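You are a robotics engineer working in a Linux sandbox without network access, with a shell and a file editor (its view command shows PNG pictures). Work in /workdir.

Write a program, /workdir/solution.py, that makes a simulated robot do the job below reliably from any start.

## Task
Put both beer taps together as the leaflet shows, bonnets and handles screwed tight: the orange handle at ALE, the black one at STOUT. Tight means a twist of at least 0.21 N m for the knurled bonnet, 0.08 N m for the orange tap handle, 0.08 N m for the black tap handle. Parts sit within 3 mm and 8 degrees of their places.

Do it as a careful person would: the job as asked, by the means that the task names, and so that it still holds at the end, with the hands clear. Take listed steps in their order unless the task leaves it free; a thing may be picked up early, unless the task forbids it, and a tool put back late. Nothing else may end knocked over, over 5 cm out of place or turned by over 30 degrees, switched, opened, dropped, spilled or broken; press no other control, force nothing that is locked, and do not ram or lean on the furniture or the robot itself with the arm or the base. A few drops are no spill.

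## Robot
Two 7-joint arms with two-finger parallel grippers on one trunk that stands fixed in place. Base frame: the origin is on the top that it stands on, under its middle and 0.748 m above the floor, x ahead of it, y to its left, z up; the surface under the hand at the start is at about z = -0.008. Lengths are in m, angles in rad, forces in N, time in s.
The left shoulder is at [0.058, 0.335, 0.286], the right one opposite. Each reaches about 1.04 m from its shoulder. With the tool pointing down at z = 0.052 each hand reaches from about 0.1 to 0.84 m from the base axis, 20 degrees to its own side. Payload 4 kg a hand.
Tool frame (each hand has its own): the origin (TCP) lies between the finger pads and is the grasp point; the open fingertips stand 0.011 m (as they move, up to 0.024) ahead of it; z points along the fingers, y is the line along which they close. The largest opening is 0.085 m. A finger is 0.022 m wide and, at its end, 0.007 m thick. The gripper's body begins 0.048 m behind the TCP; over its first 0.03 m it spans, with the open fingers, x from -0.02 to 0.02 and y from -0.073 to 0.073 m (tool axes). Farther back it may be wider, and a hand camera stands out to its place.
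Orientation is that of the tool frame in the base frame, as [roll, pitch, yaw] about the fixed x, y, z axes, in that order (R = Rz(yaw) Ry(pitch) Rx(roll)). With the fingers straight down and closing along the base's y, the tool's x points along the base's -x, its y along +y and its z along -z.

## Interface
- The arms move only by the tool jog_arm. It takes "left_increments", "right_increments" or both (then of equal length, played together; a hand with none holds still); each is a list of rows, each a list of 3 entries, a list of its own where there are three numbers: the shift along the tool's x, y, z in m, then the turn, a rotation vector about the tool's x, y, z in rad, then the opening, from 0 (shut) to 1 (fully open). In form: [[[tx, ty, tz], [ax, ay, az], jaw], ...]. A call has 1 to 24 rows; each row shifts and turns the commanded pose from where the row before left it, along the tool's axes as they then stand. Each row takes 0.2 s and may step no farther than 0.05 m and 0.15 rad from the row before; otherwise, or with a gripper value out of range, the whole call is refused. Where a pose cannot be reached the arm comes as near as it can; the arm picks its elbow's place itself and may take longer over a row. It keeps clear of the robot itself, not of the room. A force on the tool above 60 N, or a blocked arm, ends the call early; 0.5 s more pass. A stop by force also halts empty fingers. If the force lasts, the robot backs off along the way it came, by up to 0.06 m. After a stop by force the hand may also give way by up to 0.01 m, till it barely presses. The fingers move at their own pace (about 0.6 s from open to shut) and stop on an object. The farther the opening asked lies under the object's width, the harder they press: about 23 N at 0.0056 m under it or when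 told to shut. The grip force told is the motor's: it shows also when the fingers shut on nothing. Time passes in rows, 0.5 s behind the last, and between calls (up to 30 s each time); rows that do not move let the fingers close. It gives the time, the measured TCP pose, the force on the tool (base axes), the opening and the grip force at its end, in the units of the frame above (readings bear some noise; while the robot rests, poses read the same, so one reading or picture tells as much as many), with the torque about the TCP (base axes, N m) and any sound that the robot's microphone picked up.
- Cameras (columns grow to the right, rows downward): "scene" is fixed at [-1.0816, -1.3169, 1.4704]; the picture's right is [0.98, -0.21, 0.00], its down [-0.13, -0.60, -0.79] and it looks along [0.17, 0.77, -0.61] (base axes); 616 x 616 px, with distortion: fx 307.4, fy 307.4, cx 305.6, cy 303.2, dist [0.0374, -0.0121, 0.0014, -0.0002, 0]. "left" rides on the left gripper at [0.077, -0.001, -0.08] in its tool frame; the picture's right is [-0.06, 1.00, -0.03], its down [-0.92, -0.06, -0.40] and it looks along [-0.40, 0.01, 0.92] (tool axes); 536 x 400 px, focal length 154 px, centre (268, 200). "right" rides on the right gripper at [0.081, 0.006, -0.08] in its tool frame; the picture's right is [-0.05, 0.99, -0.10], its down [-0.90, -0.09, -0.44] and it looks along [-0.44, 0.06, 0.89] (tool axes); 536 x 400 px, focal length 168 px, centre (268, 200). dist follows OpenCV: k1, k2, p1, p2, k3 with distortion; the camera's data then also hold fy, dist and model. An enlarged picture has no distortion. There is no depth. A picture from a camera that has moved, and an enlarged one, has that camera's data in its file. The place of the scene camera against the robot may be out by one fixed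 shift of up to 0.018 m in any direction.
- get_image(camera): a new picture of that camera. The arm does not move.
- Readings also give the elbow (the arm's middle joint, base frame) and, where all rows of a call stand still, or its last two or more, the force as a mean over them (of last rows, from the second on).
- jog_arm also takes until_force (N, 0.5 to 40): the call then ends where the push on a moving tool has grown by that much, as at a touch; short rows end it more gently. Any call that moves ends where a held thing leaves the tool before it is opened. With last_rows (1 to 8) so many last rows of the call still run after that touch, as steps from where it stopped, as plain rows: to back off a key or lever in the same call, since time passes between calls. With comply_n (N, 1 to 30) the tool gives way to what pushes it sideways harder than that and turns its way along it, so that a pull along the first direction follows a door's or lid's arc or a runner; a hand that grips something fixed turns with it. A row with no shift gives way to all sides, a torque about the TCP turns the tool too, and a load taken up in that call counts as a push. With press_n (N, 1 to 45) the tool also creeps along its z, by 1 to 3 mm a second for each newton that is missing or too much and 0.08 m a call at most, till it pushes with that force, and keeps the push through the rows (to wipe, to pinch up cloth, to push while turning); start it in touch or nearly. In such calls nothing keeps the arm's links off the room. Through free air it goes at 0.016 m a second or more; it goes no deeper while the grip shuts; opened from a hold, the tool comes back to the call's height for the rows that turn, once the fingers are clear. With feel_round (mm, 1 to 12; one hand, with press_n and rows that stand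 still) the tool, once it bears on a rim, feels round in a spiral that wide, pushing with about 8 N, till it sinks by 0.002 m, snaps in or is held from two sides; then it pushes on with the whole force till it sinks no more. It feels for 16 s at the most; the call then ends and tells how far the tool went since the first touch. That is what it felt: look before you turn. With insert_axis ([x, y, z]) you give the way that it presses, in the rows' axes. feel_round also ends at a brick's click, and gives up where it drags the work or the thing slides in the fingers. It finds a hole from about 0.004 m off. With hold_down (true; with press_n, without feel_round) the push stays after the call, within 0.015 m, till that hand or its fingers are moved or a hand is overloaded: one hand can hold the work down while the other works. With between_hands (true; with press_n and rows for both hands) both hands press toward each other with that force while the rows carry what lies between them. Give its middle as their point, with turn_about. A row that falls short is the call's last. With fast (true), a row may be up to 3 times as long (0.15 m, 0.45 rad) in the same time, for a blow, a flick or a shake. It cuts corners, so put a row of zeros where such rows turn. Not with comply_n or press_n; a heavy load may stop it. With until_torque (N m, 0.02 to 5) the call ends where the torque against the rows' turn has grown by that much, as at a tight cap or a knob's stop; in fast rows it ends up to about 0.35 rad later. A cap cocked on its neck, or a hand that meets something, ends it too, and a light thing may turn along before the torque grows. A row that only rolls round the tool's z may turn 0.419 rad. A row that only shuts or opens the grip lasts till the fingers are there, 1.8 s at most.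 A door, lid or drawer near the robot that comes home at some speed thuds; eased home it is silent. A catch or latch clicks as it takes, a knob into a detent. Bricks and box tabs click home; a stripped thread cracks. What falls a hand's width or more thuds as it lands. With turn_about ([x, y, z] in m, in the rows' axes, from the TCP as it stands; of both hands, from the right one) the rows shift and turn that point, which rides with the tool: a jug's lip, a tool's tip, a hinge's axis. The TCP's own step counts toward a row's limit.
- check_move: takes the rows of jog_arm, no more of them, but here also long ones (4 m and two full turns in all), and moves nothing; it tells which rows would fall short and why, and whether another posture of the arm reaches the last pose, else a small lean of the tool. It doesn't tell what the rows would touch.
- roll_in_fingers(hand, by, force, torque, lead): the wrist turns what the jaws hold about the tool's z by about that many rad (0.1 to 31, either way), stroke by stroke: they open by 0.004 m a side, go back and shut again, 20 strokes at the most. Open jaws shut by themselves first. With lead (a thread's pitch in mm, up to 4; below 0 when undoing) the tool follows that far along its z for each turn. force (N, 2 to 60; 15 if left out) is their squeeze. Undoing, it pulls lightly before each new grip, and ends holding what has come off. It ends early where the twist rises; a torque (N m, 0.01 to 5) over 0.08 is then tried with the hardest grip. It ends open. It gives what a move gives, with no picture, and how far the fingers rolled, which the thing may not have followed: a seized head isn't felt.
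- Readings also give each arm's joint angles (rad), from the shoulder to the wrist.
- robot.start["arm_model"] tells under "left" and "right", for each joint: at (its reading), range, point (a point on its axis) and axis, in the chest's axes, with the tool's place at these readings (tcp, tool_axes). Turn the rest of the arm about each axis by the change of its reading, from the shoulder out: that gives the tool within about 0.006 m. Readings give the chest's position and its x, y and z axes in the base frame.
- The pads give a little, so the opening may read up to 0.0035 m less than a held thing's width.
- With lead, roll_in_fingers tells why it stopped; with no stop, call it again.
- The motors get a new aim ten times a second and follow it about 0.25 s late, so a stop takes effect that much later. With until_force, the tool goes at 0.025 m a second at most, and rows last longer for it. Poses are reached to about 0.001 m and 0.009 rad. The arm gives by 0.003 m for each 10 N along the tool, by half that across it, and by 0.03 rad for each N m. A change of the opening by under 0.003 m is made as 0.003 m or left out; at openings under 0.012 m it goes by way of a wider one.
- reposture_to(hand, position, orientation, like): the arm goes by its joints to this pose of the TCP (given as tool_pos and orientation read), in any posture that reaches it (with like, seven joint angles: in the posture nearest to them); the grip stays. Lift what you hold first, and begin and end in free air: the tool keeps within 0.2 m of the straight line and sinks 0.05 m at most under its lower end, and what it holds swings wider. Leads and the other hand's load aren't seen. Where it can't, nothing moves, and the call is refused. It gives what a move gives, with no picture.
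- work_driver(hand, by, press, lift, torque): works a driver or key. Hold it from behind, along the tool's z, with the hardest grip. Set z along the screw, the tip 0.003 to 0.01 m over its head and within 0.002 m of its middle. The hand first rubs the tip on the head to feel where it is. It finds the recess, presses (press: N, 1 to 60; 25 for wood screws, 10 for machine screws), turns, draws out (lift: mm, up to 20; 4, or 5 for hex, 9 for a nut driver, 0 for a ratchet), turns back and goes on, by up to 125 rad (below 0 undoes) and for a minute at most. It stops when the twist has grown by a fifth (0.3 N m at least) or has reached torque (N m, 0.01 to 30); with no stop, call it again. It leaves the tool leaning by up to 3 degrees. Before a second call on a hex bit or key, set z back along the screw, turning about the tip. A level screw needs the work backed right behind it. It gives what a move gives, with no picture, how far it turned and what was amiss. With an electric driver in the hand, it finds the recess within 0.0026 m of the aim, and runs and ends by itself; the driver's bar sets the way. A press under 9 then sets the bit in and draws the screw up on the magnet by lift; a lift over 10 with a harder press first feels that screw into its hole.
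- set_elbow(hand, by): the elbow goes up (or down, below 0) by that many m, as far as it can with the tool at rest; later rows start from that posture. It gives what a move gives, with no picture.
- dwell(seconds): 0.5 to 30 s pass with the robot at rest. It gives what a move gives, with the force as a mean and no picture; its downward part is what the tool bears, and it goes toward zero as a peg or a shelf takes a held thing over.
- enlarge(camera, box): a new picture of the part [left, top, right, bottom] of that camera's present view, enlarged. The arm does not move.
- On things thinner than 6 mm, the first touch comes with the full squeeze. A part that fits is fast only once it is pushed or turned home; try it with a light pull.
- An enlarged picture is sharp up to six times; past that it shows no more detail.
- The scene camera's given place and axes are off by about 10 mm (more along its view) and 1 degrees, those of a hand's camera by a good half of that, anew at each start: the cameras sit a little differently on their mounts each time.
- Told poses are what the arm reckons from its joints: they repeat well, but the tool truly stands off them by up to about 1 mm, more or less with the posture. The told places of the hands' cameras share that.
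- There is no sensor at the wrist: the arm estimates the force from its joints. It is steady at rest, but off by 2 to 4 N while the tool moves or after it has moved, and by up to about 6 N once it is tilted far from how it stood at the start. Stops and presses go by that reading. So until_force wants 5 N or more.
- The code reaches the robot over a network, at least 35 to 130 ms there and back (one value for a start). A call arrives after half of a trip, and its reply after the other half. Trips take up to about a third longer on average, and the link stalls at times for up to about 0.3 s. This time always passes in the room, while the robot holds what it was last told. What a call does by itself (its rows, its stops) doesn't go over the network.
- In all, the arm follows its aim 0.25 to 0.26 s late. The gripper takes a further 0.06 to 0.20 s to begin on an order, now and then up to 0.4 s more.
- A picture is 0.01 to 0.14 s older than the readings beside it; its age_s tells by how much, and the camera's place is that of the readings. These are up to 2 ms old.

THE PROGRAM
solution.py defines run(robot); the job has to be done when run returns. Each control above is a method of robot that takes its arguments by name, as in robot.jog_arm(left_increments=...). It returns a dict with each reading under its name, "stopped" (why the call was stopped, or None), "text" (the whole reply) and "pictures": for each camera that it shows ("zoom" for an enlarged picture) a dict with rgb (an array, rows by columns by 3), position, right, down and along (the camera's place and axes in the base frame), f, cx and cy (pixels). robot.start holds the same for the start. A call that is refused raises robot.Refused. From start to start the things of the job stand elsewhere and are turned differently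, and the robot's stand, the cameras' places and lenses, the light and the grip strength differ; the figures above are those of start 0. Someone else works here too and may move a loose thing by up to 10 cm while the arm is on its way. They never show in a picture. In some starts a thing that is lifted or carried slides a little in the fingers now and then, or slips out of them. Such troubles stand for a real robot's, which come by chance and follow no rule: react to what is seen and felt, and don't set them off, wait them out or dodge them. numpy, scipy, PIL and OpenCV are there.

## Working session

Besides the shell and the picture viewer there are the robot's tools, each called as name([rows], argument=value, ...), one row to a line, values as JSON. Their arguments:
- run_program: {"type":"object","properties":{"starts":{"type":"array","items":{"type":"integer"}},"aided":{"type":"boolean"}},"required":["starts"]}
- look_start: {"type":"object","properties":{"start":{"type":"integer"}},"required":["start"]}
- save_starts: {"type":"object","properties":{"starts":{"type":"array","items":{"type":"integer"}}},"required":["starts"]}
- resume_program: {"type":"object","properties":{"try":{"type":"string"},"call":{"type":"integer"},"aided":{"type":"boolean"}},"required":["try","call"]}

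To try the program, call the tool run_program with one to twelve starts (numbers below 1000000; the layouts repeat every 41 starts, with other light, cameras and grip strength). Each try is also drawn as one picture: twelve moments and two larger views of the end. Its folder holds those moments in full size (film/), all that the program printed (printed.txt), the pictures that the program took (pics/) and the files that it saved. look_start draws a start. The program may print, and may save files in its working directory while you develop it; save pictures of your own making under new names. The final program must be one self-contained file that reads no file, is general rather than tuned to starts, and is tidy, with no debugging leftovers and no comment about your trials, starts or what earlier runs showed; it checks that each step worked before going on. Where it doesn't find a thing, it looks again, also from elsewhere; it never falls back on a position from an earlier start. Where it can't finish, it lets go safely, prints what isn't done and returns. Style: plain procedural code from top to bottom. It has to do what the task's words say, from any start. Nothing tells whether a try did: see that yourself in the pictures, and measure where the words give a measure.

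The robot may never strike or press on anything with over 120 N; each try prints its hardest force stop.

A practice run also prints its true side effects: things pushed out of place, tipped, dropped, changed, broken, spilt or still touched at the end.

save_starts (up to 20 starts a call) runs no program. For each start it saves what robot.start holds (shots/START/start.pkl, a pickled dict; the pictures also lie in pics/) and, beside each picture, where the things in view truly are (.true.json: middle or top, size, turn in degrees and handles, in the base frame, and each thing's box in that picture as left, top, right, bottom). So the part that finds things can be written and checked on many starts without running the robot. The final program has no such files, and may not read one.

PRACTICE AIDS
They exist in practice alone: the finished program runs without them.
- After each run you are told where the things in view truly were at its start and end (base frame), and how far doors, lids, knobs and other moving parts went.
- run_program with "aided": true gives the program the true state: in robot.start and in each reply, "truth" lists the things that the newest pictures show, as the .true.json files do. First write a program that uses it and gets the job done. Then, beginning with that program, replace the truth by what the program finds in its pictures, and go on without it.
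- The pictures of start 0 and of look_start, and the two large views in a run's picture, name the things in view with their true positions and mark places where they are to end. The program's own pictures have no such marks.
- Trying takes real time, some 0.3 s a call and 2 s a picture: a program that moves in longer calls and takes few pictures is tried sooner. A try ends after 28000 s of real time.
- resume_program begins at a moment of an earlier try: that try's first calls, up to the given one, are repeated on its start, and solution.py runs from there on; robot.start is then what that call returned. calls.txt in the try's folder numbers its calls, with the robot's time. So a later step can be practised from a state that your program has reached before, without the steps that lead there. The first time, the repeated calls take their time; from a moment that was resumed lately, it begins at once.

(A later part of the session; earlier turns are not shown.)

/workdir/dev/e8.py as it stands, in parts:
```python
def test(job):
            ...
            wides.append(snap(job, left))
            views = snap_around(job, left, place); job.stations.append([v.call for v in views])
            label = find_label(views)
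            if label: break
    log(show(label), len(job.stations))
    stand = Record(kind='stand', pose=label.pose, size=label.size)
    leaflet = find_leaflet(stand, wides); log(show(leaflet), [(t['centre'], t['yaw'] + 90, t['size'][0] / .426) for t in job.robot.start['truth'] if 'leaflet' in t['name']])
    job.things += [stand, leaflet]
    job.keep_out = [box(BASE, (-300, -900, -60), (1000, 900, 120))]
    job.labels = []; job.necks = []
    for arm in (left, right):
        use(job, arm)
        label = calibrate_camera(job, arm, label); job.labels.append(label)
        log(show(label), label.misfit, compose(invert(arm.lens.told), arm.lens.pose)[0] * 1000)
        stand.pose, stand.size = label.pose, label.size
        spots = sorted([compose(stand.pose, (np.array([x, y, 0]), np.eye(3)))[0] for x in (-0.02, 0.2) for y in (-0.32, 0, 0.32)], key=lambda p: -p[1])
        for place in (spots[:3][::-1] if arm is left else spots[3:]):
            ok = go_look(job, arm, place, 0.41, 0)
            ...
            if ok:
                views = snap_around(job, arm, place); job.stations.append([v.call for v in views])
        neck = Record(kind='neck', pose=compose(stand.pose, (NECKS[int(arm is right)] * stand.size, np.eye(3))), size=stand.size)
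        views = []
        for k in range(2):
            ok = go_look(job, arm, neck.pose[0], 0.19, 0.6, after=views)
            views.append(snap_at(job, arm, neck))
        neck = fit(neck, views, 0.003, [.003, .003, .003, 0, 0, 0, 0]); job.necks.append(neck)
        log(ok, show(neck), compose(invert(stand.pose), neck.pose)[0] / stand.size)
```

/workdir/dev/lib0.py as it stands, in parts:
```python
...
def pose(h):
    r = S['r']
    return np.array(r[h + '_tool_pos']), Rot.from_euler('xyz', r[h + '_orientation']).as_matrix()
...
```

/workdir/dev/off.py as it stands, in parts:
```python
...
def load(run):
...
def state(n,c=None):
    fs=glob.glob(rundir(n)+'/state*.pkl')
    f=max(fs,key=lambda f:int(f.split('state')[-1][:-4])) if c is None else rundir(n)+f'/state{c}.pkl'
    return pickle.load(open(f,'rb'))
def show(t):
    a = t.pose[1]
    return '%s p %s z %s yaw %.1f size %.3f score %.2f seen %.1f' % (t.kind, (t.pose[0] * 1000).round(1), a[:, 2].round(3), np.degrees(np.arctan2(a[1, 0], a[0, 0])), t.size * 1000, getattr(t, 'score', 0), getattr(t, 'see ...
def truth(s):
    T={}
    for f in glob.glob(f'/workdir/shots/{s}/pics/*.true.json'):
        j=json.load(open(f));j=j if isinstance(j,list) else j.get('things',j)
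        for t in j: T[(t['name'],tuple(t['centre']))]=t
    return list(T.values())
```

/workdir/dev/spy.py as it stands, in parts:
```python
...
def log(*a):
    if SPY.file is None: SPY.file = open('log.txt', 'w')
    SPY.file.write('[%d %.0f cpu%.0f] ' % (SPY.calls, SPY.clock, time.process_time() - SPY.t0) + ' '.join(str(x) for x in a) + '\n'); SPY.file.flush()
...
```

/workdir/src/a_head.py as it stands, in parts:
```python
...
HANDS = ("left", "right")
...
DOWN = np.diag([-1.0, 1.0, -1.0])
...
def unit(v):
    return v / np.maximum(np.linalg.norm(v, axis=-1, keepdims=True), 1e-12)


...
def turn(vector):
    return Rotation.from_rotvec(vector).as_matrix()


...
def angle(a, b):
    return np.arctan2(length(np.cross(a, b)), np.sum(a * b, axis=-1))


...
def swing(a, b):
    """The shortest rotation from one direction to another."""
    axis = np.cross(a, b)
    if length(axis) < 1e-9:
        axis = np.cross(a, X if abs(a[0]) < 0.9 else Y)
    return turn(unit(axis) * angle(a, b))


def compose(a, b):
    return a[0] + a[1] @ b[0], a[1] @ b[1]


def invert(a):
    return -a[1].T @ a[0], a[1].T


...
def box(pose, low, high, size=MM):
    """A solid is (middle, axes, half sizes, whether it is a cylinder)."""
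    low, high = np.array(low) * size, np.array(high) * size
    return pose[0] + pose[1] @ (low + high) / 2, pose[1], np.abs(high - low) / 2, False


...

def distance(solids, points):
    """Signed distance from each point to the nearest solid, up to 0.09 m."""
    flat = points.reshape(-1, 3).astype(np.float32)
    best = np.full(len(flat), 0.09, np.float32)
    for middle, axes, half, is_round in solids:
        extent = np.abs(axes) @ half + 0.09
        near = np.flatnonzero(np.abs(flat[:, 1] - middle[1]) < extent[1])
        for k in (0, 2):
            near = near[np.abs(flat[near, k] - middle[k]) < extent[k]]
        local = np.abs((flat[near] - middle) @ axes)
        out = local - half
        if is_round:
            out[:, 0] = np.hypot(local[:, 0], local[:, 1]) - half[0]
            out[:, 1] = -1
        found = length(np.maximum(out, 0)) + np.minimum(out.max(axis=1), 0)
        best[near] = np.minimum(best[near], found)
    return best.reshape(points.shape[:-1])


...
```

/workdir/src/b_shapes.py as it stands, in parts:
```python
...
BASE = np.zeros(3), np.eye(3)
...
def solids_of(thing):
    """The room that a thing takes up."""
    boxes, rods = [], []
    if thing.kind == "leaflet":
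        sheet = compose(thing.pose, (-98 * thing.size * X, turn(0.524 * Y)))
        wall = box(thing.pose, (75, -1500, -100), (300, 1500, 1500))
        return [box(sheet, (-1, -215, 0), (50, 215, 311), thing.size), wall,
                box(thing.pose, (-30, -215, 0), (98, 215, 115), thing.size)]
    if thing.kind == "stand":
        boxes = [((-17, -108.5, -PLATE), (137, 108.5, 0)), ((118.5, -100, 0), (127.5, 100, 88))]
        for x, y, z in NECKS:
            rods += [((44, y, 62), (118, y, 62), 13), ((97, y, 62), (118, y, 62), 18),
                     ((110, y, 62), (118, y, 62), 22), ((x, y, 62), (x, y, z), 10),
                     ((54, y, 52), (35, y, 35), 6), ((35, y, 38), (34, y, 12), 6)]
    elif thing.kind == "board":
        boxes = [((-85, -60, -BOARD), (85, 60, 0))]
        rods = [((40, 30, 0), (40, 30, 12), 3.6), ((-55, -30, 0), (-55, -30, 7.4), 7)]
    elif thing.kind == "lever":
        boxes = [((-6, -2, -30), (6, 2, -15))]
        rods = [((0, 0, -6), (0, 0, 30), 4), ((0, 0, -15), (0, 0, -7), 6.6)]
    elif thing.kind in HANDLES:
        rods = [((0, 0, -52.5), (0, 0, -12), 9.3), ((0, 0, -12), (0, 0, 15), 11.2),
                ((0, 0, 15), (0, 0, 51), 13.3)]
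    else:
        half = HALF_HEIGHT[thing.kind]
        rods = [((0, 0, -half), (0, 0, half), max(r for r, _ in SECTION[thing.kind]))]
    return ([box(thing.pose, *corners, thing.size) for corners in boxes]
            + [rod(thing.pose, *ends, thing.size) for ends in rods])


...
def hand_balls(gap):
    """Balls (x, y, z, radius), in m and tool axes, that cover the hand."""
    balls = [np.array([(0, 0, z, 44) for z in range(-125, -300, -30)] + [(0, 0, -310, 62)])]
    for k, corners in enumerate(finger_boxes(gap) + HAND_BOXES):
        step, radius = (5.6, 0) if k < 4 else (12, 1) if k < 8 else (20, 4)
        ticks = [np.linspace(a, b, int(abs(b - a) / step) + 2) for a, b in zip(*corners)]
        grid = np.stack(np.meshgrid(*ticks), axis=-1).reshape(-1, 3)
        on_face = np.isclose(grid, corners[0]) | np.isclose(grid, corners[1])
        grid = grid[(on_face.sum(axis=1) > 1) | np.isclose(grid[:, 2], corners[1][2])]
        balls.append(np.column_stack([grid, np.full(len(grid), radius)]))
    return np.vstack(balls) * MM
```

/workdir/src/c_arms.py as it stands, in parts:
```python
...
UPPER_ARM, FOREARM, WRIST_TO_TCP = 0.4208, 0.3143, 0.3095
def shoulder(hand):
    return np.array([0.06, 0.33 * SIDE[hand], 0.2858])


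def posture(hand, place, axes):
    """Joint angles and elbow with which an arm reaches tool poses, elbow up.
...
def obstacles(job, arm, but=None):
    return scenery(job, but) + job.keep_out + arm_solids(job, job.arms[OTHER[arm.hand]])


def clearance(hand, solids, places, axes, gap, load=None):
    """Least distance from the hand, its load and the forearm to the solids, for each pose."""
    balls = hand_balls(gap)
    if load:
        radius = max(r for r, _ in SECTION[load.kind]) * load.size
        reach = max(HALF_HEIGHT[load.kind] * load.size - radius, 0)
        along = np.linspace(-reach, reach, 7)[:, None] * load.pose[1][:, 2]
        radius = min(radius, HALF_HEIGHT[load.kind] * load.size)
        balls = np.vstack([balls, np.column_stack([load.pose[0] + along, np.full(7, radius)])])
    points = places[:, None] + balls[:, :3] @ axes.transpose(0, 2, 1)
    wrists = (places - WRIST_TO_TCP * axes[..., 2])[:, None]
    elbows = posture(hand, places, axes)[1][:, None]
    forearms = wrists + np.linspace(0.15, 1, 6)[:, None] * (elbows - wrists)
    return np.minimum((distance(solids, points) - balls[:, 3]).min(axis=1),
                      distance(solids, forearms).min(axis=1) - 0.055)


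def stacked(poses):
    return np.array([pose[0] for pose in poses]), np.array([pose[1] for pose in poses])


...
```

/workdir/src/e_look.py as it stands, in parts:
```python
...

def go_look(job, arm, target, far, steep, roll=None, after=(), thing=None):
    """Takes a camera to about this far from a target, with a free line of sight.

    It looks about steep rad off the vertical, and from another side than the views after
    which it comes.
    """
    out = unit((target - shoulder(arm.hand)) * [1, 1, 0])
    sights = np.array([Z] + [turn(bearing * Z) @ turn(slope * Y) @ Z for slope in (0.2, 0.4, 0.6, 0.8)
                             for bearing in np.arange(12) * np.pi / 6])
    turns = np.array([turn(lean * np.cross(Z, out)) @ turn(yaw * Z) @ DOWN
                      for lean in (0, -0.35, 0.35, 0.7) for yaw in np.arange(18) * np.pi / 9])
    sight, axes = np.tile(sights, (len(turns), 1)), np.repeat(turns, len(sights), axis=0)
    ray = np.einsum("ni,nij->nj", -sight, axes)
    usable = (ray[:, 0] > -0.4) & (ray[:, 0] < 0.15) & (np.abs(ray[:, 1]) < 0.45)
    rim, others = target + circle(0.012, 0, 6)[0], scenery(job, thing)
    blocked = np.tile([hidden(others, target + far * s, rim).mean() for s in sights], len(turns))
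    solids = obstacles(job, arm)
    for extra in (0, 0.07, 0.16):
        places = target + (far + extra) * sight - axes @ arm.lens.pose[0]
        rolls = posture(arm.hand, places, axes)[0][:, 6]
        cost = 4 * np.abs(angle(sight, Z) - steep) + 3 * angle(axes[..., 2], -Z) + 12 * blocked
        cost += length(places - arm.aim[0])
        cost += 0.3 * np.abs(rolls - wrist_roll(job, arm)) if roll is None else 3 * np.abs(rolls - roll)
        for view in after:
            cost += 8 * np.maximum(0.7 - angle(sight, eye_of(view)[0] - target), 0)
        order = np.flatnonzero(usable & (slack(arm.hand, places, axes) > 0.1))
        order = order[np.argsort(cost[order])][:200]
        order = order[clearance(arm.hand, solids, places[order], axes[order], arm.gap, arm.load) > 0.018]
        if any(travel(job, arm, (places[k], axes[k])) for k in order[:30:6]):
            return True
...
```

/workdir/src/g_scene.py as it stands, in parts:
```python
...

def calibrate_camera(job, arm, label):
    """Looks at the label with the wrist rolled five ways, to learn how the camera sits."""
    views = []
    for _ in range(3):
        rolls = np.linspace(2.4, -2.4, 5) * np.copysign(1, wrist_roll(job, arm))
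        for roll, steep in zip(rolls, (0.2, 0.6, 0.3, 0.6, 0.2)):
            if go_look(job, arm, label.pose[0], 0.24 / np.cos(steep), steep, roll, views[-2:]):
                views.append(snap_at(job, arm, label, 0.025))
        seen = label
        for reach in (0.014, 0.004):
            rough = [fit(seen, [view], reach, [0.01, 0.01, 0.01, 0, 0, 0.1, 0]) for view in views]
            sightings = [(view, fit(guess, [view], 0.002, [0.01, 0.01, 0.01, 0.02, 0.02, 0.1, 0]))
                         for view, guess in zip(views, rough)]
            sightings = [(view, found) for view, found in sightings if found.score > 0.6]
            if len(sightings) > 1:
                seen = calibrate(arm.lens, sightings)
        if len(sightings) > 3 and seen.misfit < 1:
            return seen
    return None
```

```bash
cd /workdir && cat dev/x0.py dev/e6.py dev/e5.py dev/e3.py dev/log.sh dev/pics.py dev/state.py tab.py; python3 tab.py 0
```

```text
def inspect0(job, arm, part, n=2, far=0.13):
    views = []
    for k in range(n):
        ok = go_look(job, arm, part, far, steep=0.55, not_from=[unit(eye_of(v)[0] - part.pose[0]) for v in views])
        views.append(snap_at(job, arm, part))
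    p = fit(part, views, 0.003, [.003, .003, .003, .03, .03, .03 * (part.kind in HANDLES), 0], scenery(job, part))
    log(ok, show(p), truths(part.kind.split()[0]))
    part.pose = p.pose
    return p
def down_axes(job, arm, place, roll=0.0):
    return rolled(arm.hand, place, -Z, roll)
def in_hand(job, arm):
    part = carried(job, arm)
    v = snap_at(job, arm, part, 0.015)
    p = fit(part, [v], 0.002, [.001, .001, .0003, .02, .02, 0, 0])
    log('in hand', show(p), 'was', arm.load.pose[0] * 1000, 'now', compose(invert(tool_pose(job, arm)), p.pose)[0] * 1000, truths(part.kind.split()[0]))
    return p
def pick0(job, arm, part, tipz, width, axes):
    place = part.pose[0] + (tipz + fingertip(width)) * Z
    arm.gap = width + 0.016
    log('travel', travel(job, arm, (place + 0.05 * Z, axes)))
    settle(job, arm, (place, axes))
    set_gap(job, arm, 0)
    arm.load = Record(kind=part.kind, size=part.size, pose=compose(invert(tool_pose(job, arm)), part.pose))
    job.things.remove(part) if any(t is part for t in job.things) else 0
    move(job, arm, (place + 0.04 * Z, axes), 0.008)
    in_hand(job, arm)
def over_stem(job, arm, neck, axes, above=0.003):
    h = HALF_HEIGHT[arm.load.kind] * arm.load.size
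    goal = neck.pose[0] + (0.034 + above + h) * Z - axes @ arm.load.pose[0], axes
    log(travel(job, arm, shifted(goal, 0.02 * Z)))
    settle(job, arm, goal)
    log('miss', (tool_pose(job, arm)[0] - goal[0]) * 1000)
    in_hand(job, arm)
    return goal
def height(job, arm, neck):
    log('middle over neck', (carried(job, arm).pose[0] - neck.pose[0]) * 1000)
def grip_pose(size, width, at, depth, tilt=0.0, spin=0.0, aside=0.0):
    axes = turn(spin * Z) @ DOWN @ turn(tilt * Y)
    return at * size * Z - axes @ [aside * MM, 0, fingertip(width) - depth * MM], axes
def test(job):
    right = job.arms['right']; size = 0.996 * MM
    left = job.arms['left']
    neck = right.necks[1]
    part = Record(kind='black handle', pose=(np.array([0.444, 0.1427, 0.004]), turn(np.radians(-178) * Z) @ turn(np.radians(-88) * X)), size=size)
    G = [compose(part.pose, grip_pose(size, 0.02, -12, 8, t, s)) for t in (np.pi / 2, -np.pi / 2) for s in np.arange(24) * np.pi / 12]
    G = [g for g in G if g[1][2, 2] < -0.99]
    log([(slack('left', *g), clearance('left', obstacles(job, left), *stacked([g]), 0.04)) for g in G])
    g = max(G, key=lambda g: clearance('left', obstacles(job, left), *stacked([shifted(g, 0.03 * Z)]), 0.04))
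    left.gap = 0.04
    log(travel(job, left, shifted(g, 0.04 * Z)))
    settle(job, left, g)
    set_gap(job, left, 0)
    left.load = Record(kind=part.kind, size=size, pose=compose(invert(tool_pose(job, left)), part.pose))
    move(job, left, shifted(g, 0.04 * Z), 0.01)
    in_hand(job, left)
    axis = unit(np.array([0, -1.0, 1.0])); spot = np.array([0.33, 0, 0.36])
    P = [compose((spot, swing(Z, axis) @ turn(s * Z)), invert(left.load.pose)) for s in np.arange(24) * np.pi / 12]
    p = min(P, key=lambda p: p[1][2, 2])
    log('slack', slack('left', *p), posture('left', *p)[0], travel(job, left, p), job.reading['left_joint angles'])
    in_hand(job, left)
    part = carried(job, left)
    wake(job, right)
    G = [compose(part.pose, grip_pose(size, 0.0265, 36, 12, 0, s)) for s in np.arange(12) * np.pi / 6]
    c = clearance('right', obstacles(job, right), *stacked(G), 0.045); sl = slack('right', *stacked(G))
    log(c, sl)
    g = G[np.argmax(c + 0.01 * np.minimum(sl, 0.5) - (sl < 0.1))]
    right.gap = 0.045
    log(travel(job, right, shifted(g, -0.06 * g[1][:, 2])), job.reading['right_joint angles'])
    v = snap_at(job, right, part, 0.015)
    seen = fit(part, [v], 0.003, [.001, .001, .001, .02, .02, .02, 0]); log(show(part), show(seen), truths('black'))
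    job.robot.get_image(camera='scene'); SPY.views.append(dict(SPY.views[-1], call=SPY.calls))
    settle(job, right, g)
    set_gap(job, right, 0)
    set_gap(job, left, 0.045)
    right.load, left.load = Record(kind=part.kind, size=size, pose=compose(invert(tool_pose(job, right)), part.pose)), None
    move(job, left, shifted(left.aim, -0.07 * left.aim[1][:, 2]))
    in_hand(job, right)
    part = carried(job, right)
    seen = fit(part, [snap_at(job, left, part, 0.015), snap_at(job, right, part, 0.015)], 0.003, [.001, .001, .001, .02, .02, .02, 0]); log(show(part), show(seen), truths('black'))
    use(job, right)
    arm = right
    goal = over_stem(job, arm, neck, down_axes(job, arm, neck.pose[0], -2.6))
    checkpoint(job)
    log(move(job, arm, shifted(goal, -0.03 * Z), 0.003, until_force=6))
    height(job, arm, neck); in_hand(job, arm)
    for k in range(3):
        a = arm.aim
        log(jog(job, arm, [(a[0], a[1] @ turn(0.3 * (i + 1) * Z)) for i in range(6)], press_n=4, until_torque=0.2))
        height(job, arm, neck)
    in_hand(job, arm)
def yawlog(job, arm, what='bonnet'):
    snap(job, arm, [200, 120, 334, 220])
    log('   TRUTH', [t for t in truths(what) if t[1][2] > 0.05], 'tool yaw %.1f' % np.degrees(job.reading[arm.hand + '_orientation'][2]))
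def test(job):
    arm = job.arms['right']; size = 0.996 * MM
    left = job.arms['left']
    left.lens.pose = LEFT_POSE
    neck = arm.necks[1]
    set_gap(job, arm, 0)
    for sign, tq in ((-1, .1), (-1, .15), (-1, .2), (-1, .25), (-1, .25), (1, .1), (1, .15), (1, .2), (1, .25), (1, .3), (1, .35)):
        a = arm.aim
        log('torque', sign, tq, jog(job, arm, [(a[0], a[1] @ turn(sign * 0.02 * (i + 1) * Z)) for i in range(20)], until_torque=tq))
        set_gap(job, arm, 0.036)
        yawlog(job, arm)
        set_gap(job, arm, 0)
    arm.load = None
    set_gap(job, arm, 0.04)
    move(job, arm, shifted(arm.aim, 0.07 * Z))
    part = Record(kind='collar', pose=(np.array([0.294, 0.327, -0.003]), np.eye(3)), size=size)
    use(job, left)
    inspect0(job, left, part)
    pick0(job, left, part, -0.0035, 0.018, down_axes(job, left, part.pose[0], 0))
    goal = over_stem(job, left, neck, down_axes(job, left, neck.pose[0], 0.0))
    log(move(job, left, shifted(goal, -0.04 * Z), 0.003, until_force=7))
    height(job, left, neck); in_hand(job, left)
    left.load = None
    set_gap(job, left, 0.035)
    move(job, left, shifted(left.aim, 0.07 * Z))
    yawlog(job, left, 'collar')
    checkpoint(job)
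    part = Record(kind='black handle', pose=(np.array([0.444, 0.143, 0.004]), turn(np.radians(-170) * Z) @ turn(np.radians(-88) * X)), size=size)
    inspect0(job, left, part, far=0.17)
def test(job):
    arm = job.arms['right']; size = 0.996 * MM
    job.things.append(job.lever)
    neck = arm.necks[1]
    part = Record(kind='washer', pose=(np.array([0.317, -0.271, 0.02]), np.eye(3)), size=size)
    inspect0(job, arm, part)
    axes = turn(np.radians(-30) * Z) @ DOWN
    pick0(job, arm, part, -0.003, 0.0196, axes)
    goal = over_stem(job, arm, neck, DOWN)
    checkpoint(job)
    log(move(job, arm, shifted(goal, -0.04 * Z), 0.002, until_force=6))
    height(job, arm, neck); in_hand(job, arm)
    part = carried(job, arm); arm.load = None
    set_gap(job, arm, 0.035)
    move(job, arm, shifted(arm.aim, 0.06 * Z))
    inspect0(job, arm, part)
    part2 = Record(kind='bonnet', pose=(np.array([0.185, 0.22, 0.0005]), np.eye(3)), size=size)
    inspect0(job, arm, part2)
    pick0(job, arm, part2, -0.0035, 0.029, down_axes(job, arm, part2.pose[0], 0))
    goal = over_stem(job, arm, neck, down_axes(job, arm, neck.pose[0], -2.0))
    checkpoint(job)
    log(move(job, arm, shifted(goal, -0.05 * Z), 0.003, until_force=6))
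    height(job, arm, neck); in_hand(job, arm)
    checkpoint(job)
    for k in range(5):
        a = arm.aim
        log(jog(job, arm, [(a[0], a[1] @ turn(0.2 * (i + 1) * Z)) for i in range(4)], press_n=5, until_torque=0.25))
        height(job, arm, neck)
    in_hand(job, arm)
    checkpoint(job)
    job.reading = job.robot.roll_in_fingers(hand='right', by=31, force=20, torque=0.3, lead=1.5)
    catch_up(job, arm)
    height(job, arm, neck); in_hand(job, arm)
# log.sh run [from-call] [to-call] [width]
d=$(ls -d /workdir/runs/$1* | head -1)
awk -v a=${2:-0} -v b=${3:-99999} '{n=substr($1,2)+0; if (substr($1,1,1)!="[" || (n>=a && n<=b)) print}' $d/log.txt | sed -E 's/(left|right) joints allow[^]]*\]//g; s/_increments//g; s/the force on the tool changed by as much as was asked.*/TOUCH/' | cut -c1-${4:-330}
# pics.py run cols scale [calls... | a-b]
from off import *
V=Views(sys.argv[1]);cols,sc=int(sys.argv[2]),float(sys.argv[3]);C=[]
for a in sys.argv[4:] or ['0-99999']:
    lo,hi=(a.split('-')*2)[:2];C+=[c for c in V.calls if int(lo)<=c<=int(hi)]
ims=[]
for c in C:
    im=cv2.imread(V.files[V.calls.index(c)])[::-1,::-1]
    im=cv2.resize((255*(im/255.)**0.7).astype(np.uint8),(int(536*sc),int(400*sc)),interpolation=cv2.INTER_AREA)
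    cv2.putText(im,str(c),(3,12),0,0.45,(0,255,255),1);ims.append(im)
mosaic(ims,cols)
import sys,base64
# state.py run call -> dev/_state.py
import glob
d=glob.glob(f'/workdir/runs/{sys.argv[1]}_*')[0]
open('/workdir/dev/_state.py','w').write('\nSTATE=%r\nSTATE_CALL=%s\n'%(base64.b64encode(open(f'{d}/state{sys.argv[2]}.pkl','rb').read()).decode(),sys.argv[2]))
import json,pickle,sys
for s in map(int,sys.argv[1:]):
    d=pickle.load(open(f'shots/{s}/start.pkl','rb'))
    seen={}
    for c in ['scene','left','right']:
        for t in json.load(open(f'shots/{s}/pics/000_{c}.true.json'))['things']:
            seen[(t['name'],tuple(t.get('centre',t.get('top',[]))))]=t
    print('==',s,d['left_tool_pos'],d['right_tool_pos'],'f',d['pictures']['left']['f'],d['pictures']['right']['f'],d['pictures']['left']['rgb'].shape,d['pictures']['right']['rgb'].shape,'dist' in d['pictures']['left'],'dist' in d['pictures']['right'])
    for k in sorted(seen):
        t=seen[k]; print('  ',t['name'],{a:b for a,b in t.items() if a not in('name','box')}.values().__repr__()[12:])
== 0 [0.4901, 0.2349, 0.3258] [0.4452, -0.1153, 0.2726] f 153.9 168.0 (400, 536, 3) (400, 536, 3) False False
   bearing washer [[0.317, -0.271, 0.02], [0.02, 0.02, 0.005], -116.0, 0, [0.018, 0.023]])
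   bearing washer [[0.357, 0.292, 0.02], [0.02, 0.02, 0.005], -117.0, 0, [0.018, 0.023]])
   black tap handle [[0.444, 0.143, 0.004], [0.027, 0.027, 0.105], -170.0, 88, [-0.015, 0.023]])
   brass collar [[0.294, 0.327, -0.003], [0.018, 0.018, 0.01], 1.0, 0, [-0.008, 0.002]])
   brass collar [[0.344, -0.057, -0.003], [0.018, 0.018, 0.01], -145.0, 0, [-0.008, 0.002]])
   drying board [[0.335, -0.331, 0.007], [0.169, 0.12, 0.03], -102.0, 0, [-0.008, 0.022]])
   drying board [[0.364, 0.23, 0.007], [0.169, 0.12, 0.03], -112.0, 0, [-0.008, 0.022]])
   knurled bonnet [[0.185, 0.22, 0.0], [0.03, 0.03, 0.017], -23.0, 0, [-0.008, 0.009]])
   orange tap handle [[0.503, -0.368, 0.004], [0.027, 0.027, 0.105], -4.0, 88, [-0.015, 0.022]])
   tap leaflet [[0.571, -0.06, 0.126], [0.424, 0.195, 0.268], -97.0, 0, [-0.008, 0.26]])
   tap lever [[0.374, -0.293, 0.029], [0.014, 0.014, 0.06], 78.0, 0, [-0.001, 0.058]])
   tap lever [[0.409, 0.261, 0.029], [0.014, 0.014, 0.06], 68.0, 0, [-0.001, 0.058]])
```

View /workdir/start0/pics/000_left.png

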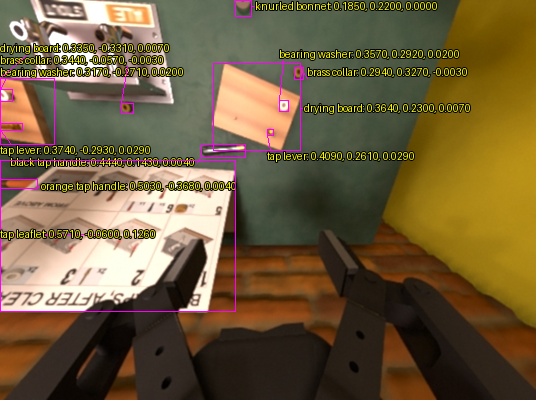

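View /workdir/runs/020_start80/film.png

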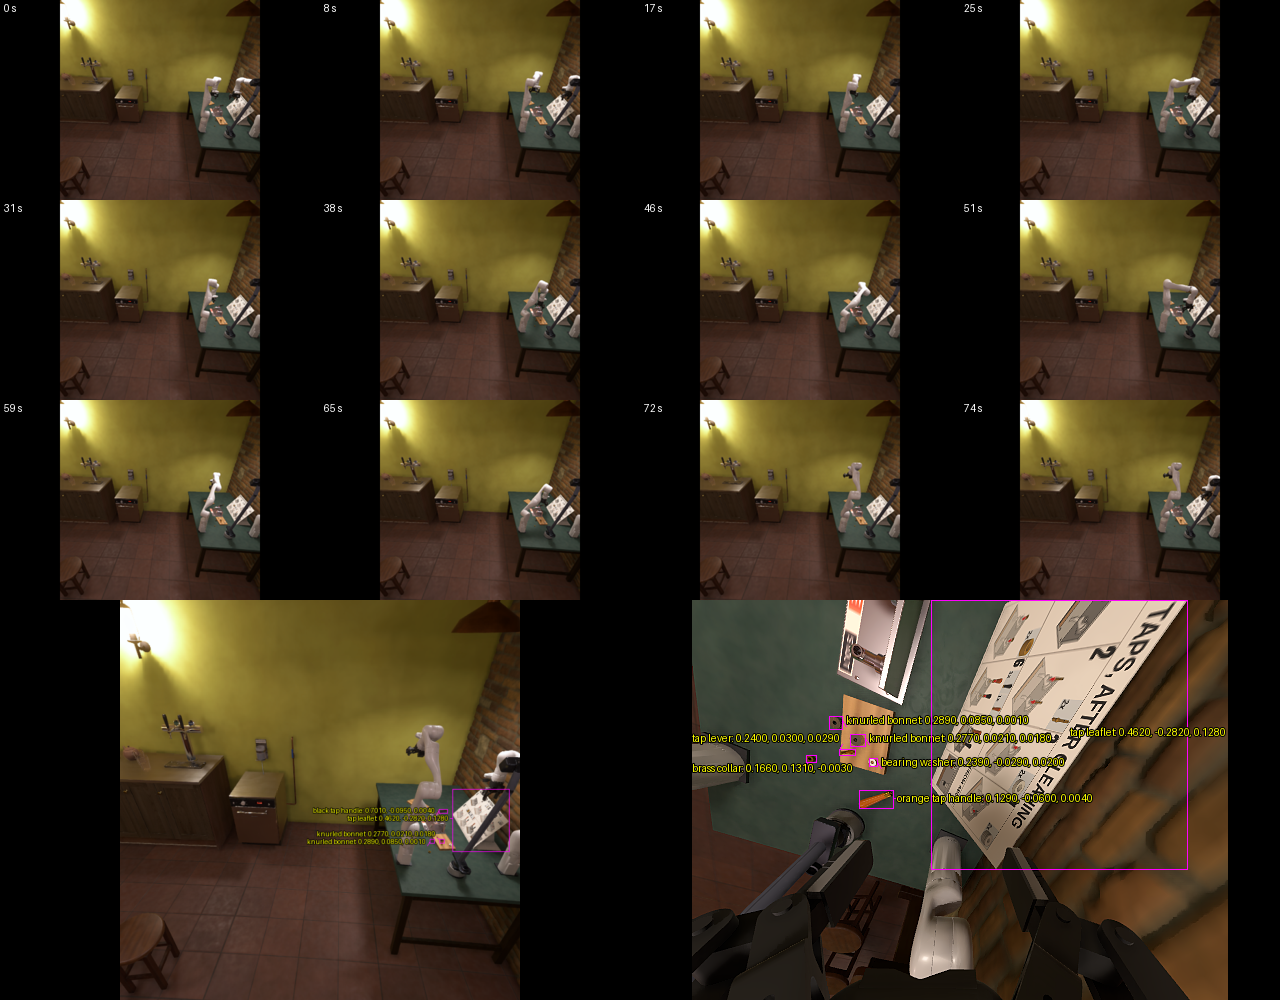

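```bash
cd /workdir && cat > dev/q.py <<'E'
from off import *
job=state('020_start80')
arm=job.arms['right']
print(arm.aim, arm.parked, job.reading['right_joint angles'],job.reading['right_elbow'])
S=obstacles(job,arm)
for s in S:
    c=clearance('right',[s],*stacked([arm.aim]),0.085)[0]
    if c<0.03: print(c,s[0],s[2])
for t in job.things: print(show(t))
for s in range(40):
    T=truth(s)
    print(s,[(t['centre'],t['yaw']) for t in T if 'leaflet' in t['name']], pickle.load(open(f'/workdir/shots/{s}/start.pkl','rb'))['right_tool_pos'],pickle.load(open(f'/workdir/shots/{s}/start.pkl','rb'))['left_tool_pos'])
E
cd dev && python3 q.py
```

```text
(array([ 0.3303, -0.2195,  0.3899]), array([[ 0.9264,  0.3765, -0.0029],
       [ 0.3765, -0.9264, -0.0008],
       [-0.003 , -0.0004, -1.    ]])) False [0.346, -0.051, -0.035, 1.642, -0.002, 1.553, 0.003] [0.0419, -0.342, 0.7061]
0.028000003576278687 [0.     0.     0.0175] [0.055  0.055  0.0375]
0.028000003576278687 [-0.024  0.     0.06 ] [0.096 0.035 0.02 ]
0.028000003576278687 [-0.075  0.     0.39 ] [0.032  0.032  0.3384]
0.028000003576278687 [-0.105  0.     0.8  ] [0.075 0.07  0.08 ]
0.028000003576278687 [0.06   0.33   0.1625] [0.06   0.06   0.1825]
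0.028000003576278687 [ 0.06   -0.33    0.1625] [0.06   0.06   0.1825]
0.028000003576278687 [ 0.5036  0.038  -0.013 ] [0.0749 0.1055 0.0024]
0.028000003576278687 [ 0.5065 -0.0232  0.0322] [0.0044 0.0972 0.0428]
0.028000003576278687 [0.5609 0.0202 0.0497] [0.0126 0.0126 0.036 ]
0.028000003576278687 [ 0.5621 -0.0055  0.0497] [0.0175 0.0175 0.0102]
0.028000003576278687 [ 0.5624 -0.0118  0.0497] [0.0214 0.0214 0.0039]
0.028000003576278687 [0.5603 0.0335 0.0608] [0.0097 0.0097 0.011 ]
0.028000003576278687 [0.5592 0.0557 0.0317] [0.0058 0.0058 0.0124]
0.028000003576278687 [0.5588 0.0654 0.0137] [0.0058 0.0058 0.0126]
0.028000003576278687 [0.4483 0.0149 0.0497] [0.0126 0.0126 0.036 ]
0.028000003576278687 [ 0.4495 -0.0109  0.0497] [0.0175 0.0175 0.0102]
0.028000003576278687 [ 0.4498 -0.0172  0.0497] [0.0214 0.0214 0.0039]
0.028000003576278687 [0.4476 0.0282 0.0608] [0.0097 0.0097 0.011 ]
0.028000003576278687 [0.4466 0.0503 0.0317] [0.0058 0.0058 0.0124]
0.028000003576278687 [0.4461 0.06   0.0137] [0.0058 0.0058 0.0126]
0.028000003576278687 [ 0.4679 -0.2779  0.1177] [0.0256 0.2155 0.1559]
-0.037955690175294876 [ 0.4694 -0.4643  0.695 ] [0.1125 1.5    0.8   ]
0.028000003576278687 [ 0.4682 -0.3109  0.0526] [0.0642 0.2155 0.0576]
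0.028000003576278687 [0.35 0.   0.03] [0.65 0.9  0.09]
0.028000003576278687 [-0.0318  0.3339  0.5023] [0.055  0.055  0.2352]
0.028000003576278687 [0.0095 0.333  0.8158] [0.055  0.055  0.1826]
0.028000003576278687 [0.3047 0.2839 0.7057] [0.011  0.0035 0.019 ]
0.028000003576278687 [0.3045 0.376  0.7054] [0.011  0.0035 0.019 ]
0.028000003576278687 [0.3023 0.2769 0.7082] [0.009  0.0035 0.0155]
0.028000003576278687 [0.302  0.383  0.7078] [0.009  0.0035 0.0155]
0.028000003576278687 [0.2854 0.2774 0.7253] [0.016  0.01   0.0085]
0.028000003576278687 [0.2851 0.3825 0.7248] [0.016  0.01   0.0085]
0.028000003576278687 [0.2833 0.2599 0.7275] [0.012  0.0075 0.0055]
0.028000003576278687 [0.2829 0.4    0.7269] [0.012  0.0075 0.0055]
0.028000003576278687 [0.2779 0.2705 0.7328] [0.02   0.0169 0.0021]
0.028000003576278687 [0.2776 0.3893 0.7323] [0.02   0.0169 0.0021]
0.028000003576278687 [0.2608 0.3299 0.7497] [0.02  0.07  0.022]
0.028000003576278687 [0.2946 0.3303 0.8185] [0.0355 0.022  0.027 ]
0.028000003576278687 [0.2126 0.3297 0.7371] [0.013 0.02  0.021]
0.028000003576278687 [0.2466 0.3303 0.8441] [0.0215 0.048  0.015 ]
0.028000003576278687 [0.1544 0.33   0.8568] [0.045 0.045 0.129]
stand p [500.8  96.2 -10.6] z [0. 0. 1.] yaw -87.3 size 0.972 score 0.00 seen 0.0
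leaflet p [ 467.9 -276.8   -5. ] z [ 0. -0.  1.] yaw -89.6 size 1.002 score 0.48 seen 2.0
0 [([0.571, -0.06, 0.126], -97.0)] [0.4452, -0.1153, 0.2726] [0.4901, 0.2349, 0.3258]
1 [([0.537, -0.114, 0.125], -94.0)] [0.4596, -0.3655, 0.277] [0.4566, 0.0557, 0.3845]
2 [([0.606, -0.128, 0.136], -101.0)] [0.3714, -0.0614, 0.3173] [0.4031, 0.222, 0.3562]
3 [([0.589, -0.041, 0.133], -85.0)] [0.374, -0.2669, 0.3669] [0.5408, 0.0558, 0.3025]
4 [([0.549, -0.059, 0.115], -81.0)] [0.436, -0.1463, 0.3319] [0.4733, 0.2668, 0.322]
5 [([0.579, 0.0, 0.124], -72.0)] [0.3747, -0.0389, 0.3226] [0.4225, 0.3428, 0.3091]
6 [([0.54, -0.081, 0.124], -88.0)] [0.4251, -0.1758, 0.2994] [0.406, 0.2148, 0.3653]
7 [([0.603, -0.112, 0.134], -87.0)] [0.5022, -0.2076, 0.2733] [0.4395, 0.1354, 0.287]
8 [([0.586, 0.115, 0.13], -100.0)] [0.374, 0.0416, 0.3575] [0.4059, 0.4853, 0.3784]
9 [([0.565, -0.048, 0.135], -82.0)] [0.4322, -0.1574, 0.3196] [0.3811, 0.2571, 0.3475]
10 [([0.553, 0.004, 0.13], -92.0)] [0.3566, -0.1217, 0.3705] [0.4808, 0.2518, 0.2833]
11 [([0.607, 0.108, 0.136], -79.0)] [0.3758, -0.0144, 0.3409] [0.4414, 0.3172, 0.3734]
12 [([0.612, 0.132, 0.116], -79.0)] [0.369, -0.0685, 0.3634] [0.488, 0.2396, 0.3225]
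13 [([0.618, -0.063, 0.128], -84.0)] [0.4099, -0.2073, 0.3666] [0.419, 0.1886, 0.3675]
14 [([0.533, 0.145, 0.131], -84.0)] [0.4534, -0.075, 0.3707] [0.3935, 0.2377, 0.3506]
15 [([0.592, 0.076, 0.135], -101.0)] [0.4256, -0.1746, 0.3147] [0.4232, 0.1807, 0.2778]
16 [([0.588, -0.109, 0.131], -100.0)] [0.4806, -0.2541, 0.2903] [0.4384, 0.1406, 0.2881]
17 [([0.572, -0.106, 0.121], -77.0)] [0.375, -0.025, 0.3698] [0.44, 0.3193, 0.365]
18 [([0.618, 0.162, 0.134], -88.0)] [0.4512, -0.0899, 0.3065] [0.4427, 0.315, 0.3225]
19 [([0.581, -0.056, 0.134], -67.0)] [0.4034, -0.221, 0.3656] [0.3538, 0.1285, 0.3694]
20 [([0.629, -0.137, 0.128], -92.0)] [0.4384, -0.1379, 0.285] [0.4298, 0.1637, 0.3563]
21 [([0.539, -0.174, 0.139], -89.0)] [0.4717, -0.2707, 0.2737] [0.4326, 0.1559, 0.3068]
22 [([0.625, 0.121, 0.136], -99.0)] [0.3633, -0.2816, 0.3285] [0.3691, 0.0731, 0.3503]
23 [([0.637, -0.08, 0.119], -107.0)] [0.4545, -0.2979, 0.3329] [0.4331, 0.1532, 0.2973]
24 [([0.501, 0.11, 0.121], -93.0)] [0.4505, -0.3045, 0.3276] [0.4473, 0.1066, 0.3279]
25 [([0.612, 0.15, 0.127], -69.0)] [0.3765, -0.0107, 0.3479] [0.4656, 0.4199, 0.3267]
26 [([0.603, 0.084, 0.133], -82.0)] [0.4522, -0.0837, 0.2734] [0.353, 0.2947, 0.3475]
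27 [([0.609, 0.036, 0.114], -73.0)] [0.3718, 0.0557, 0.2454] [0.3905, 0.4912, 0.3533]
28 [([0.601, -0.069, 0.125], -109.0)] [0.3752, 0.0198, 0.3656] [0.3581, 0.2886, 0.3537]
29 [([0.573, -0.144, 0.131], -90.0)] [0.4465, -0.11, 0.2859] [0.4781, 0.4052, 0.3196]
30 [([0.607, 0.051, 0.133], -94.0)] [0.3622, -0.0981, 0.3734] [0.4866, 0.2434, 0.3182]
31 [([0.629, -0.066, 0.143], -79.0)] [0.4473, -0.1047, 0.3244] [0.445, 0.3128, 0.3441]
32 [([0.544, -0.035, 0.127], -93.0)] [0.4144, -0.1986, 0.3523] [0.4185, 0.1909, 0.3137]
33 [([0.54, 0.097, 0.133], -77.0)] [0.3702, 0.0712, 0.2881] [0.3943, 0.4936, 0.3383]
34 [([0.542, -0.107, 0.123], -94.0)] [0.4244, -0.1776, 0.335] [0.5102, 0.2966, 0.2962]
35 [([0.488, 0.039, 0.128], -95.0)] [0.4376, -0.1409, 0.3311] [0.3832, 0.2541, 0.3184]
36 [([0.605, -0.053, 0.119], -106.0)] [0.4695, -0.2743, 0.3375] [0.4532, 0.0728, 0.368]
37 [([0.506, 0.047, 0.123], -89.0)] [0.4415, -0.4452, 0.3196] [0.4595, 0.0156, 0.3612]
38 [([0.636, 0.052, 0.134], -95.0)] [0.3637, -0.095, 0.3791] [0.4659, 0.2803, 0.3445]
39 [([0.462, -0.282, 0.128], -178.0)] [0.4238, -0.1784, 0.3714] [0.4731, 0.2675, 0.347]
```

```bash
cd /workdir && python3 - <<'E'
import re
def sub(f,a,b,n=1):
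    s=open(f).read(); assert a in s,(f,a); open(f,'w').write(s.replace(a,b,n))
sub('src/b_shapes.py','''        wall = box(thing.pose, (75, -1500, -100), (300, 1500, 1500))
        return [box(sheet, (-1, -215, 0), (50, 215, 311), thing.size), wall,''','''        return [box(sheet, (-1, -215, 0), (50, 215, 311), thing.size),''')
sub('src/a_head.py','''def distance(solids, points):
    """Signed distance from each point to the nearest solid, up to 0.09 m."""
    flat = points.reshape(-1, 3).astype(np.float32)
    best = np.full(len(flat), 0.09, np.float32)
    for middle, axes, half, is_round in solids:
        extent = np.abs(axes) @ half + 0.09
        near = np.flatnonzero(np.abs(flat[:, 1] - middle[1]) < extent[1])
        for k in (0, 2):
''','''def distance(solids, points, limit=0.03):
    """Signed distance from each point to the nearest solid, up to a limit."""
    flat = points.reshape(-1, 3)
    best = np.full(len(flat), limit)
    low, high = flat.min(axis=0, initial=9), flat.max(axis=0, initial=-9)
    for middle, axes, half, is_round in solids:
        extent = np.abs(axes) @ half + limit
        if np.any(middle + extent < low) or np.any(middle - extent > high):
            continue
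        near = np.flatnonzero(np.abs(flat[:, 2] - middle[2]) < extent[2])
        for k in (0, 1):
''')
sub('src/b_shapes.py','''    """Balls (x, y, z, radius), in m and tool axes, that cover the hand."""
    balls = [np.array([(0, 0, z, 44) for z in range(-125, -300, -30)] + [(0, 0, -310, 62)])]
''','''    """Balls (x, y, z, radius), in m and tool axes, along the hand's edges."""
    balls = []
''')
sub('src/c_arms.py','''    wrists = (places - WRIST_TO_TCP * axes[..., 2])[:, None]
    elbows = posture(hand, places, axes)[1][:, None]
    forearms = wrists + np.linspace(0.15, 1, 6)[:, None] * (elbows - wrists)
    return np.minimum((distance(solids, points) - balls[:, 3]).min(axis=1),
                      distance(solids, forearms).min(axis=1) - 0.055)
''','''    wrist = places[:, None] - np.linspace(0.125, WRIST_TO_TCP, 7)[:, None] * axes[:, None, :, 2]
    elbow = posture(hand, places, axes)[1][:, None]
    forearm = wrist[:, -1:] + np.linspace(0, 1, 8)[:, None] * (elbow - wrist[:, -1:])
    return np.hstack([distance(solids, points, 0.04) - balls[:, 3], distance(solids, wrist, 0.07) - 0.044,
                      distance(solids, forearm, 0.085) - 0.058]).min(axis=1)
''')
sub('src/e_look.py','''def go_look(job, arm, target, far, steep, roll=None, after=(), thing=None):''','''def go_look(job, arm, target, far, steep, roll=None, lean=0.0, after=(), thing=None):''')
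sub('src/e_look.py','''    out = unit((target - shoulder(arm.hand)) * [1, 1, 0])
''','''    across = unit(np.cross(Z, target - shoulder(arm.hand)))
''')
sub('src/e_look.py','''    turns = np.array([turn(lean * np.cross(Z, out)) @ turn(yaw * Z) @ DOWN
                      for lean in (0, -0.35, 0.35, 0.7) for yaw''','''    turns = np.array([turn(tilt * across) @ turn(yaw * Z) @ DOWN
                      for tilt in (0, -0.4, 0.4, 0.75) for yaw''')
sub('src/e_look.py','''        cost = 4 * np.abs(angle(sight, Z) - steep) + 3 * angle(axes[..., 2], -Z) + 12 * blocked
''','''        cost = 4 * np.abs(angle(sight, Z) - steep) + 12 * blocked
        cost += (12 if lean else 3) * angle(axes[..., 2], -turn(lean * across) @ Z)
''')
sub('src/g_scene.py','''        for roll, steep in zip(rolls, (0.2, 0.6, 0.3, 0.6, 0.2)):
            if go_look(job, arm, label.pose[0], 0.24 / np.cos(steep), steep, roll, views[-2:]):''','''        for roll, lean in zip(rolls, (0.4, -0.4, 0.4, -0.4, 0.4, -0.4)):
            if go_look(job, arm, label.pose[0], 0.26, 0.4, roll, lean, views[-2:]):''')
sub('src/g_scene.py','np.linspace(2.4, -2.4, 5)','np.linspace(2.4, -2.4, 6)')
sub('src/g_scene.py','with the wrist rolled five ways','with the hand turned six ways')
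sub('src/g_scene.py','''def calibrate_camera''','''def wall_behind(stand, leaflet):
    """Where the wall may begin: behind both the leaflet and the robot's shoulders."""
    ahead = unit(stand.pose[1][:, 0] + leaflet.pose[1][:, 0])
    begins = max(leaflet.pose[0] @ ahead + 0.09, *(shoulder(hand) @ ahead + 0.12 for hand in HANDS))
    return box((begins * ahead, swing(X, ahead)), (0, -1500, -100), (300, 1500, 1500))


def calibrate_camera''')
sub('dev/e8.py','''    job.keep_out = [box(BASE, (-300, -900, -60), (1000, 900, 120))]
''','''    job.keep_out = [box(BASE, (-300, -900, -60), (1000, 900, 120)), wall_behind(stand, leaflet)]
''')
sub('dev/e8.py','''        log(ok, show(neck), compose(invert(stand.pose), neck.pose)[0] / stand.size)
''','''        log(ok, show(neck), compose(invert(stand.pose), neck.pose)[0] / stand.size)
    log('true table', [t['z_range'][0] if 'z_range' in t else t for t in job.robot.start['truth'] if 'leaflet' in t['name']])
''')
E
python3 - <<'E'
import pickle
F=[]
for s in range(40):
    d=pickle.load(open(f'/workdir/shots/{s}/start.pkl','rb'))
    F+= [(round(d['pictures'][h]['f']),d['pictures'][h]['rgb'].shape[1]) for h in ('left','right')]
print(sorted(F)[::8],max(F))
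E
sh dev/build.sh dev/spy.py dev/e8.py
```

```text
[(149, 536), (151, 536), (155, 536), (161, 536), (166, 536), (170, 536), (174, 536), (178, 536), (184, 536), (186, 536)] (189, 536)
1007 solution.py
```

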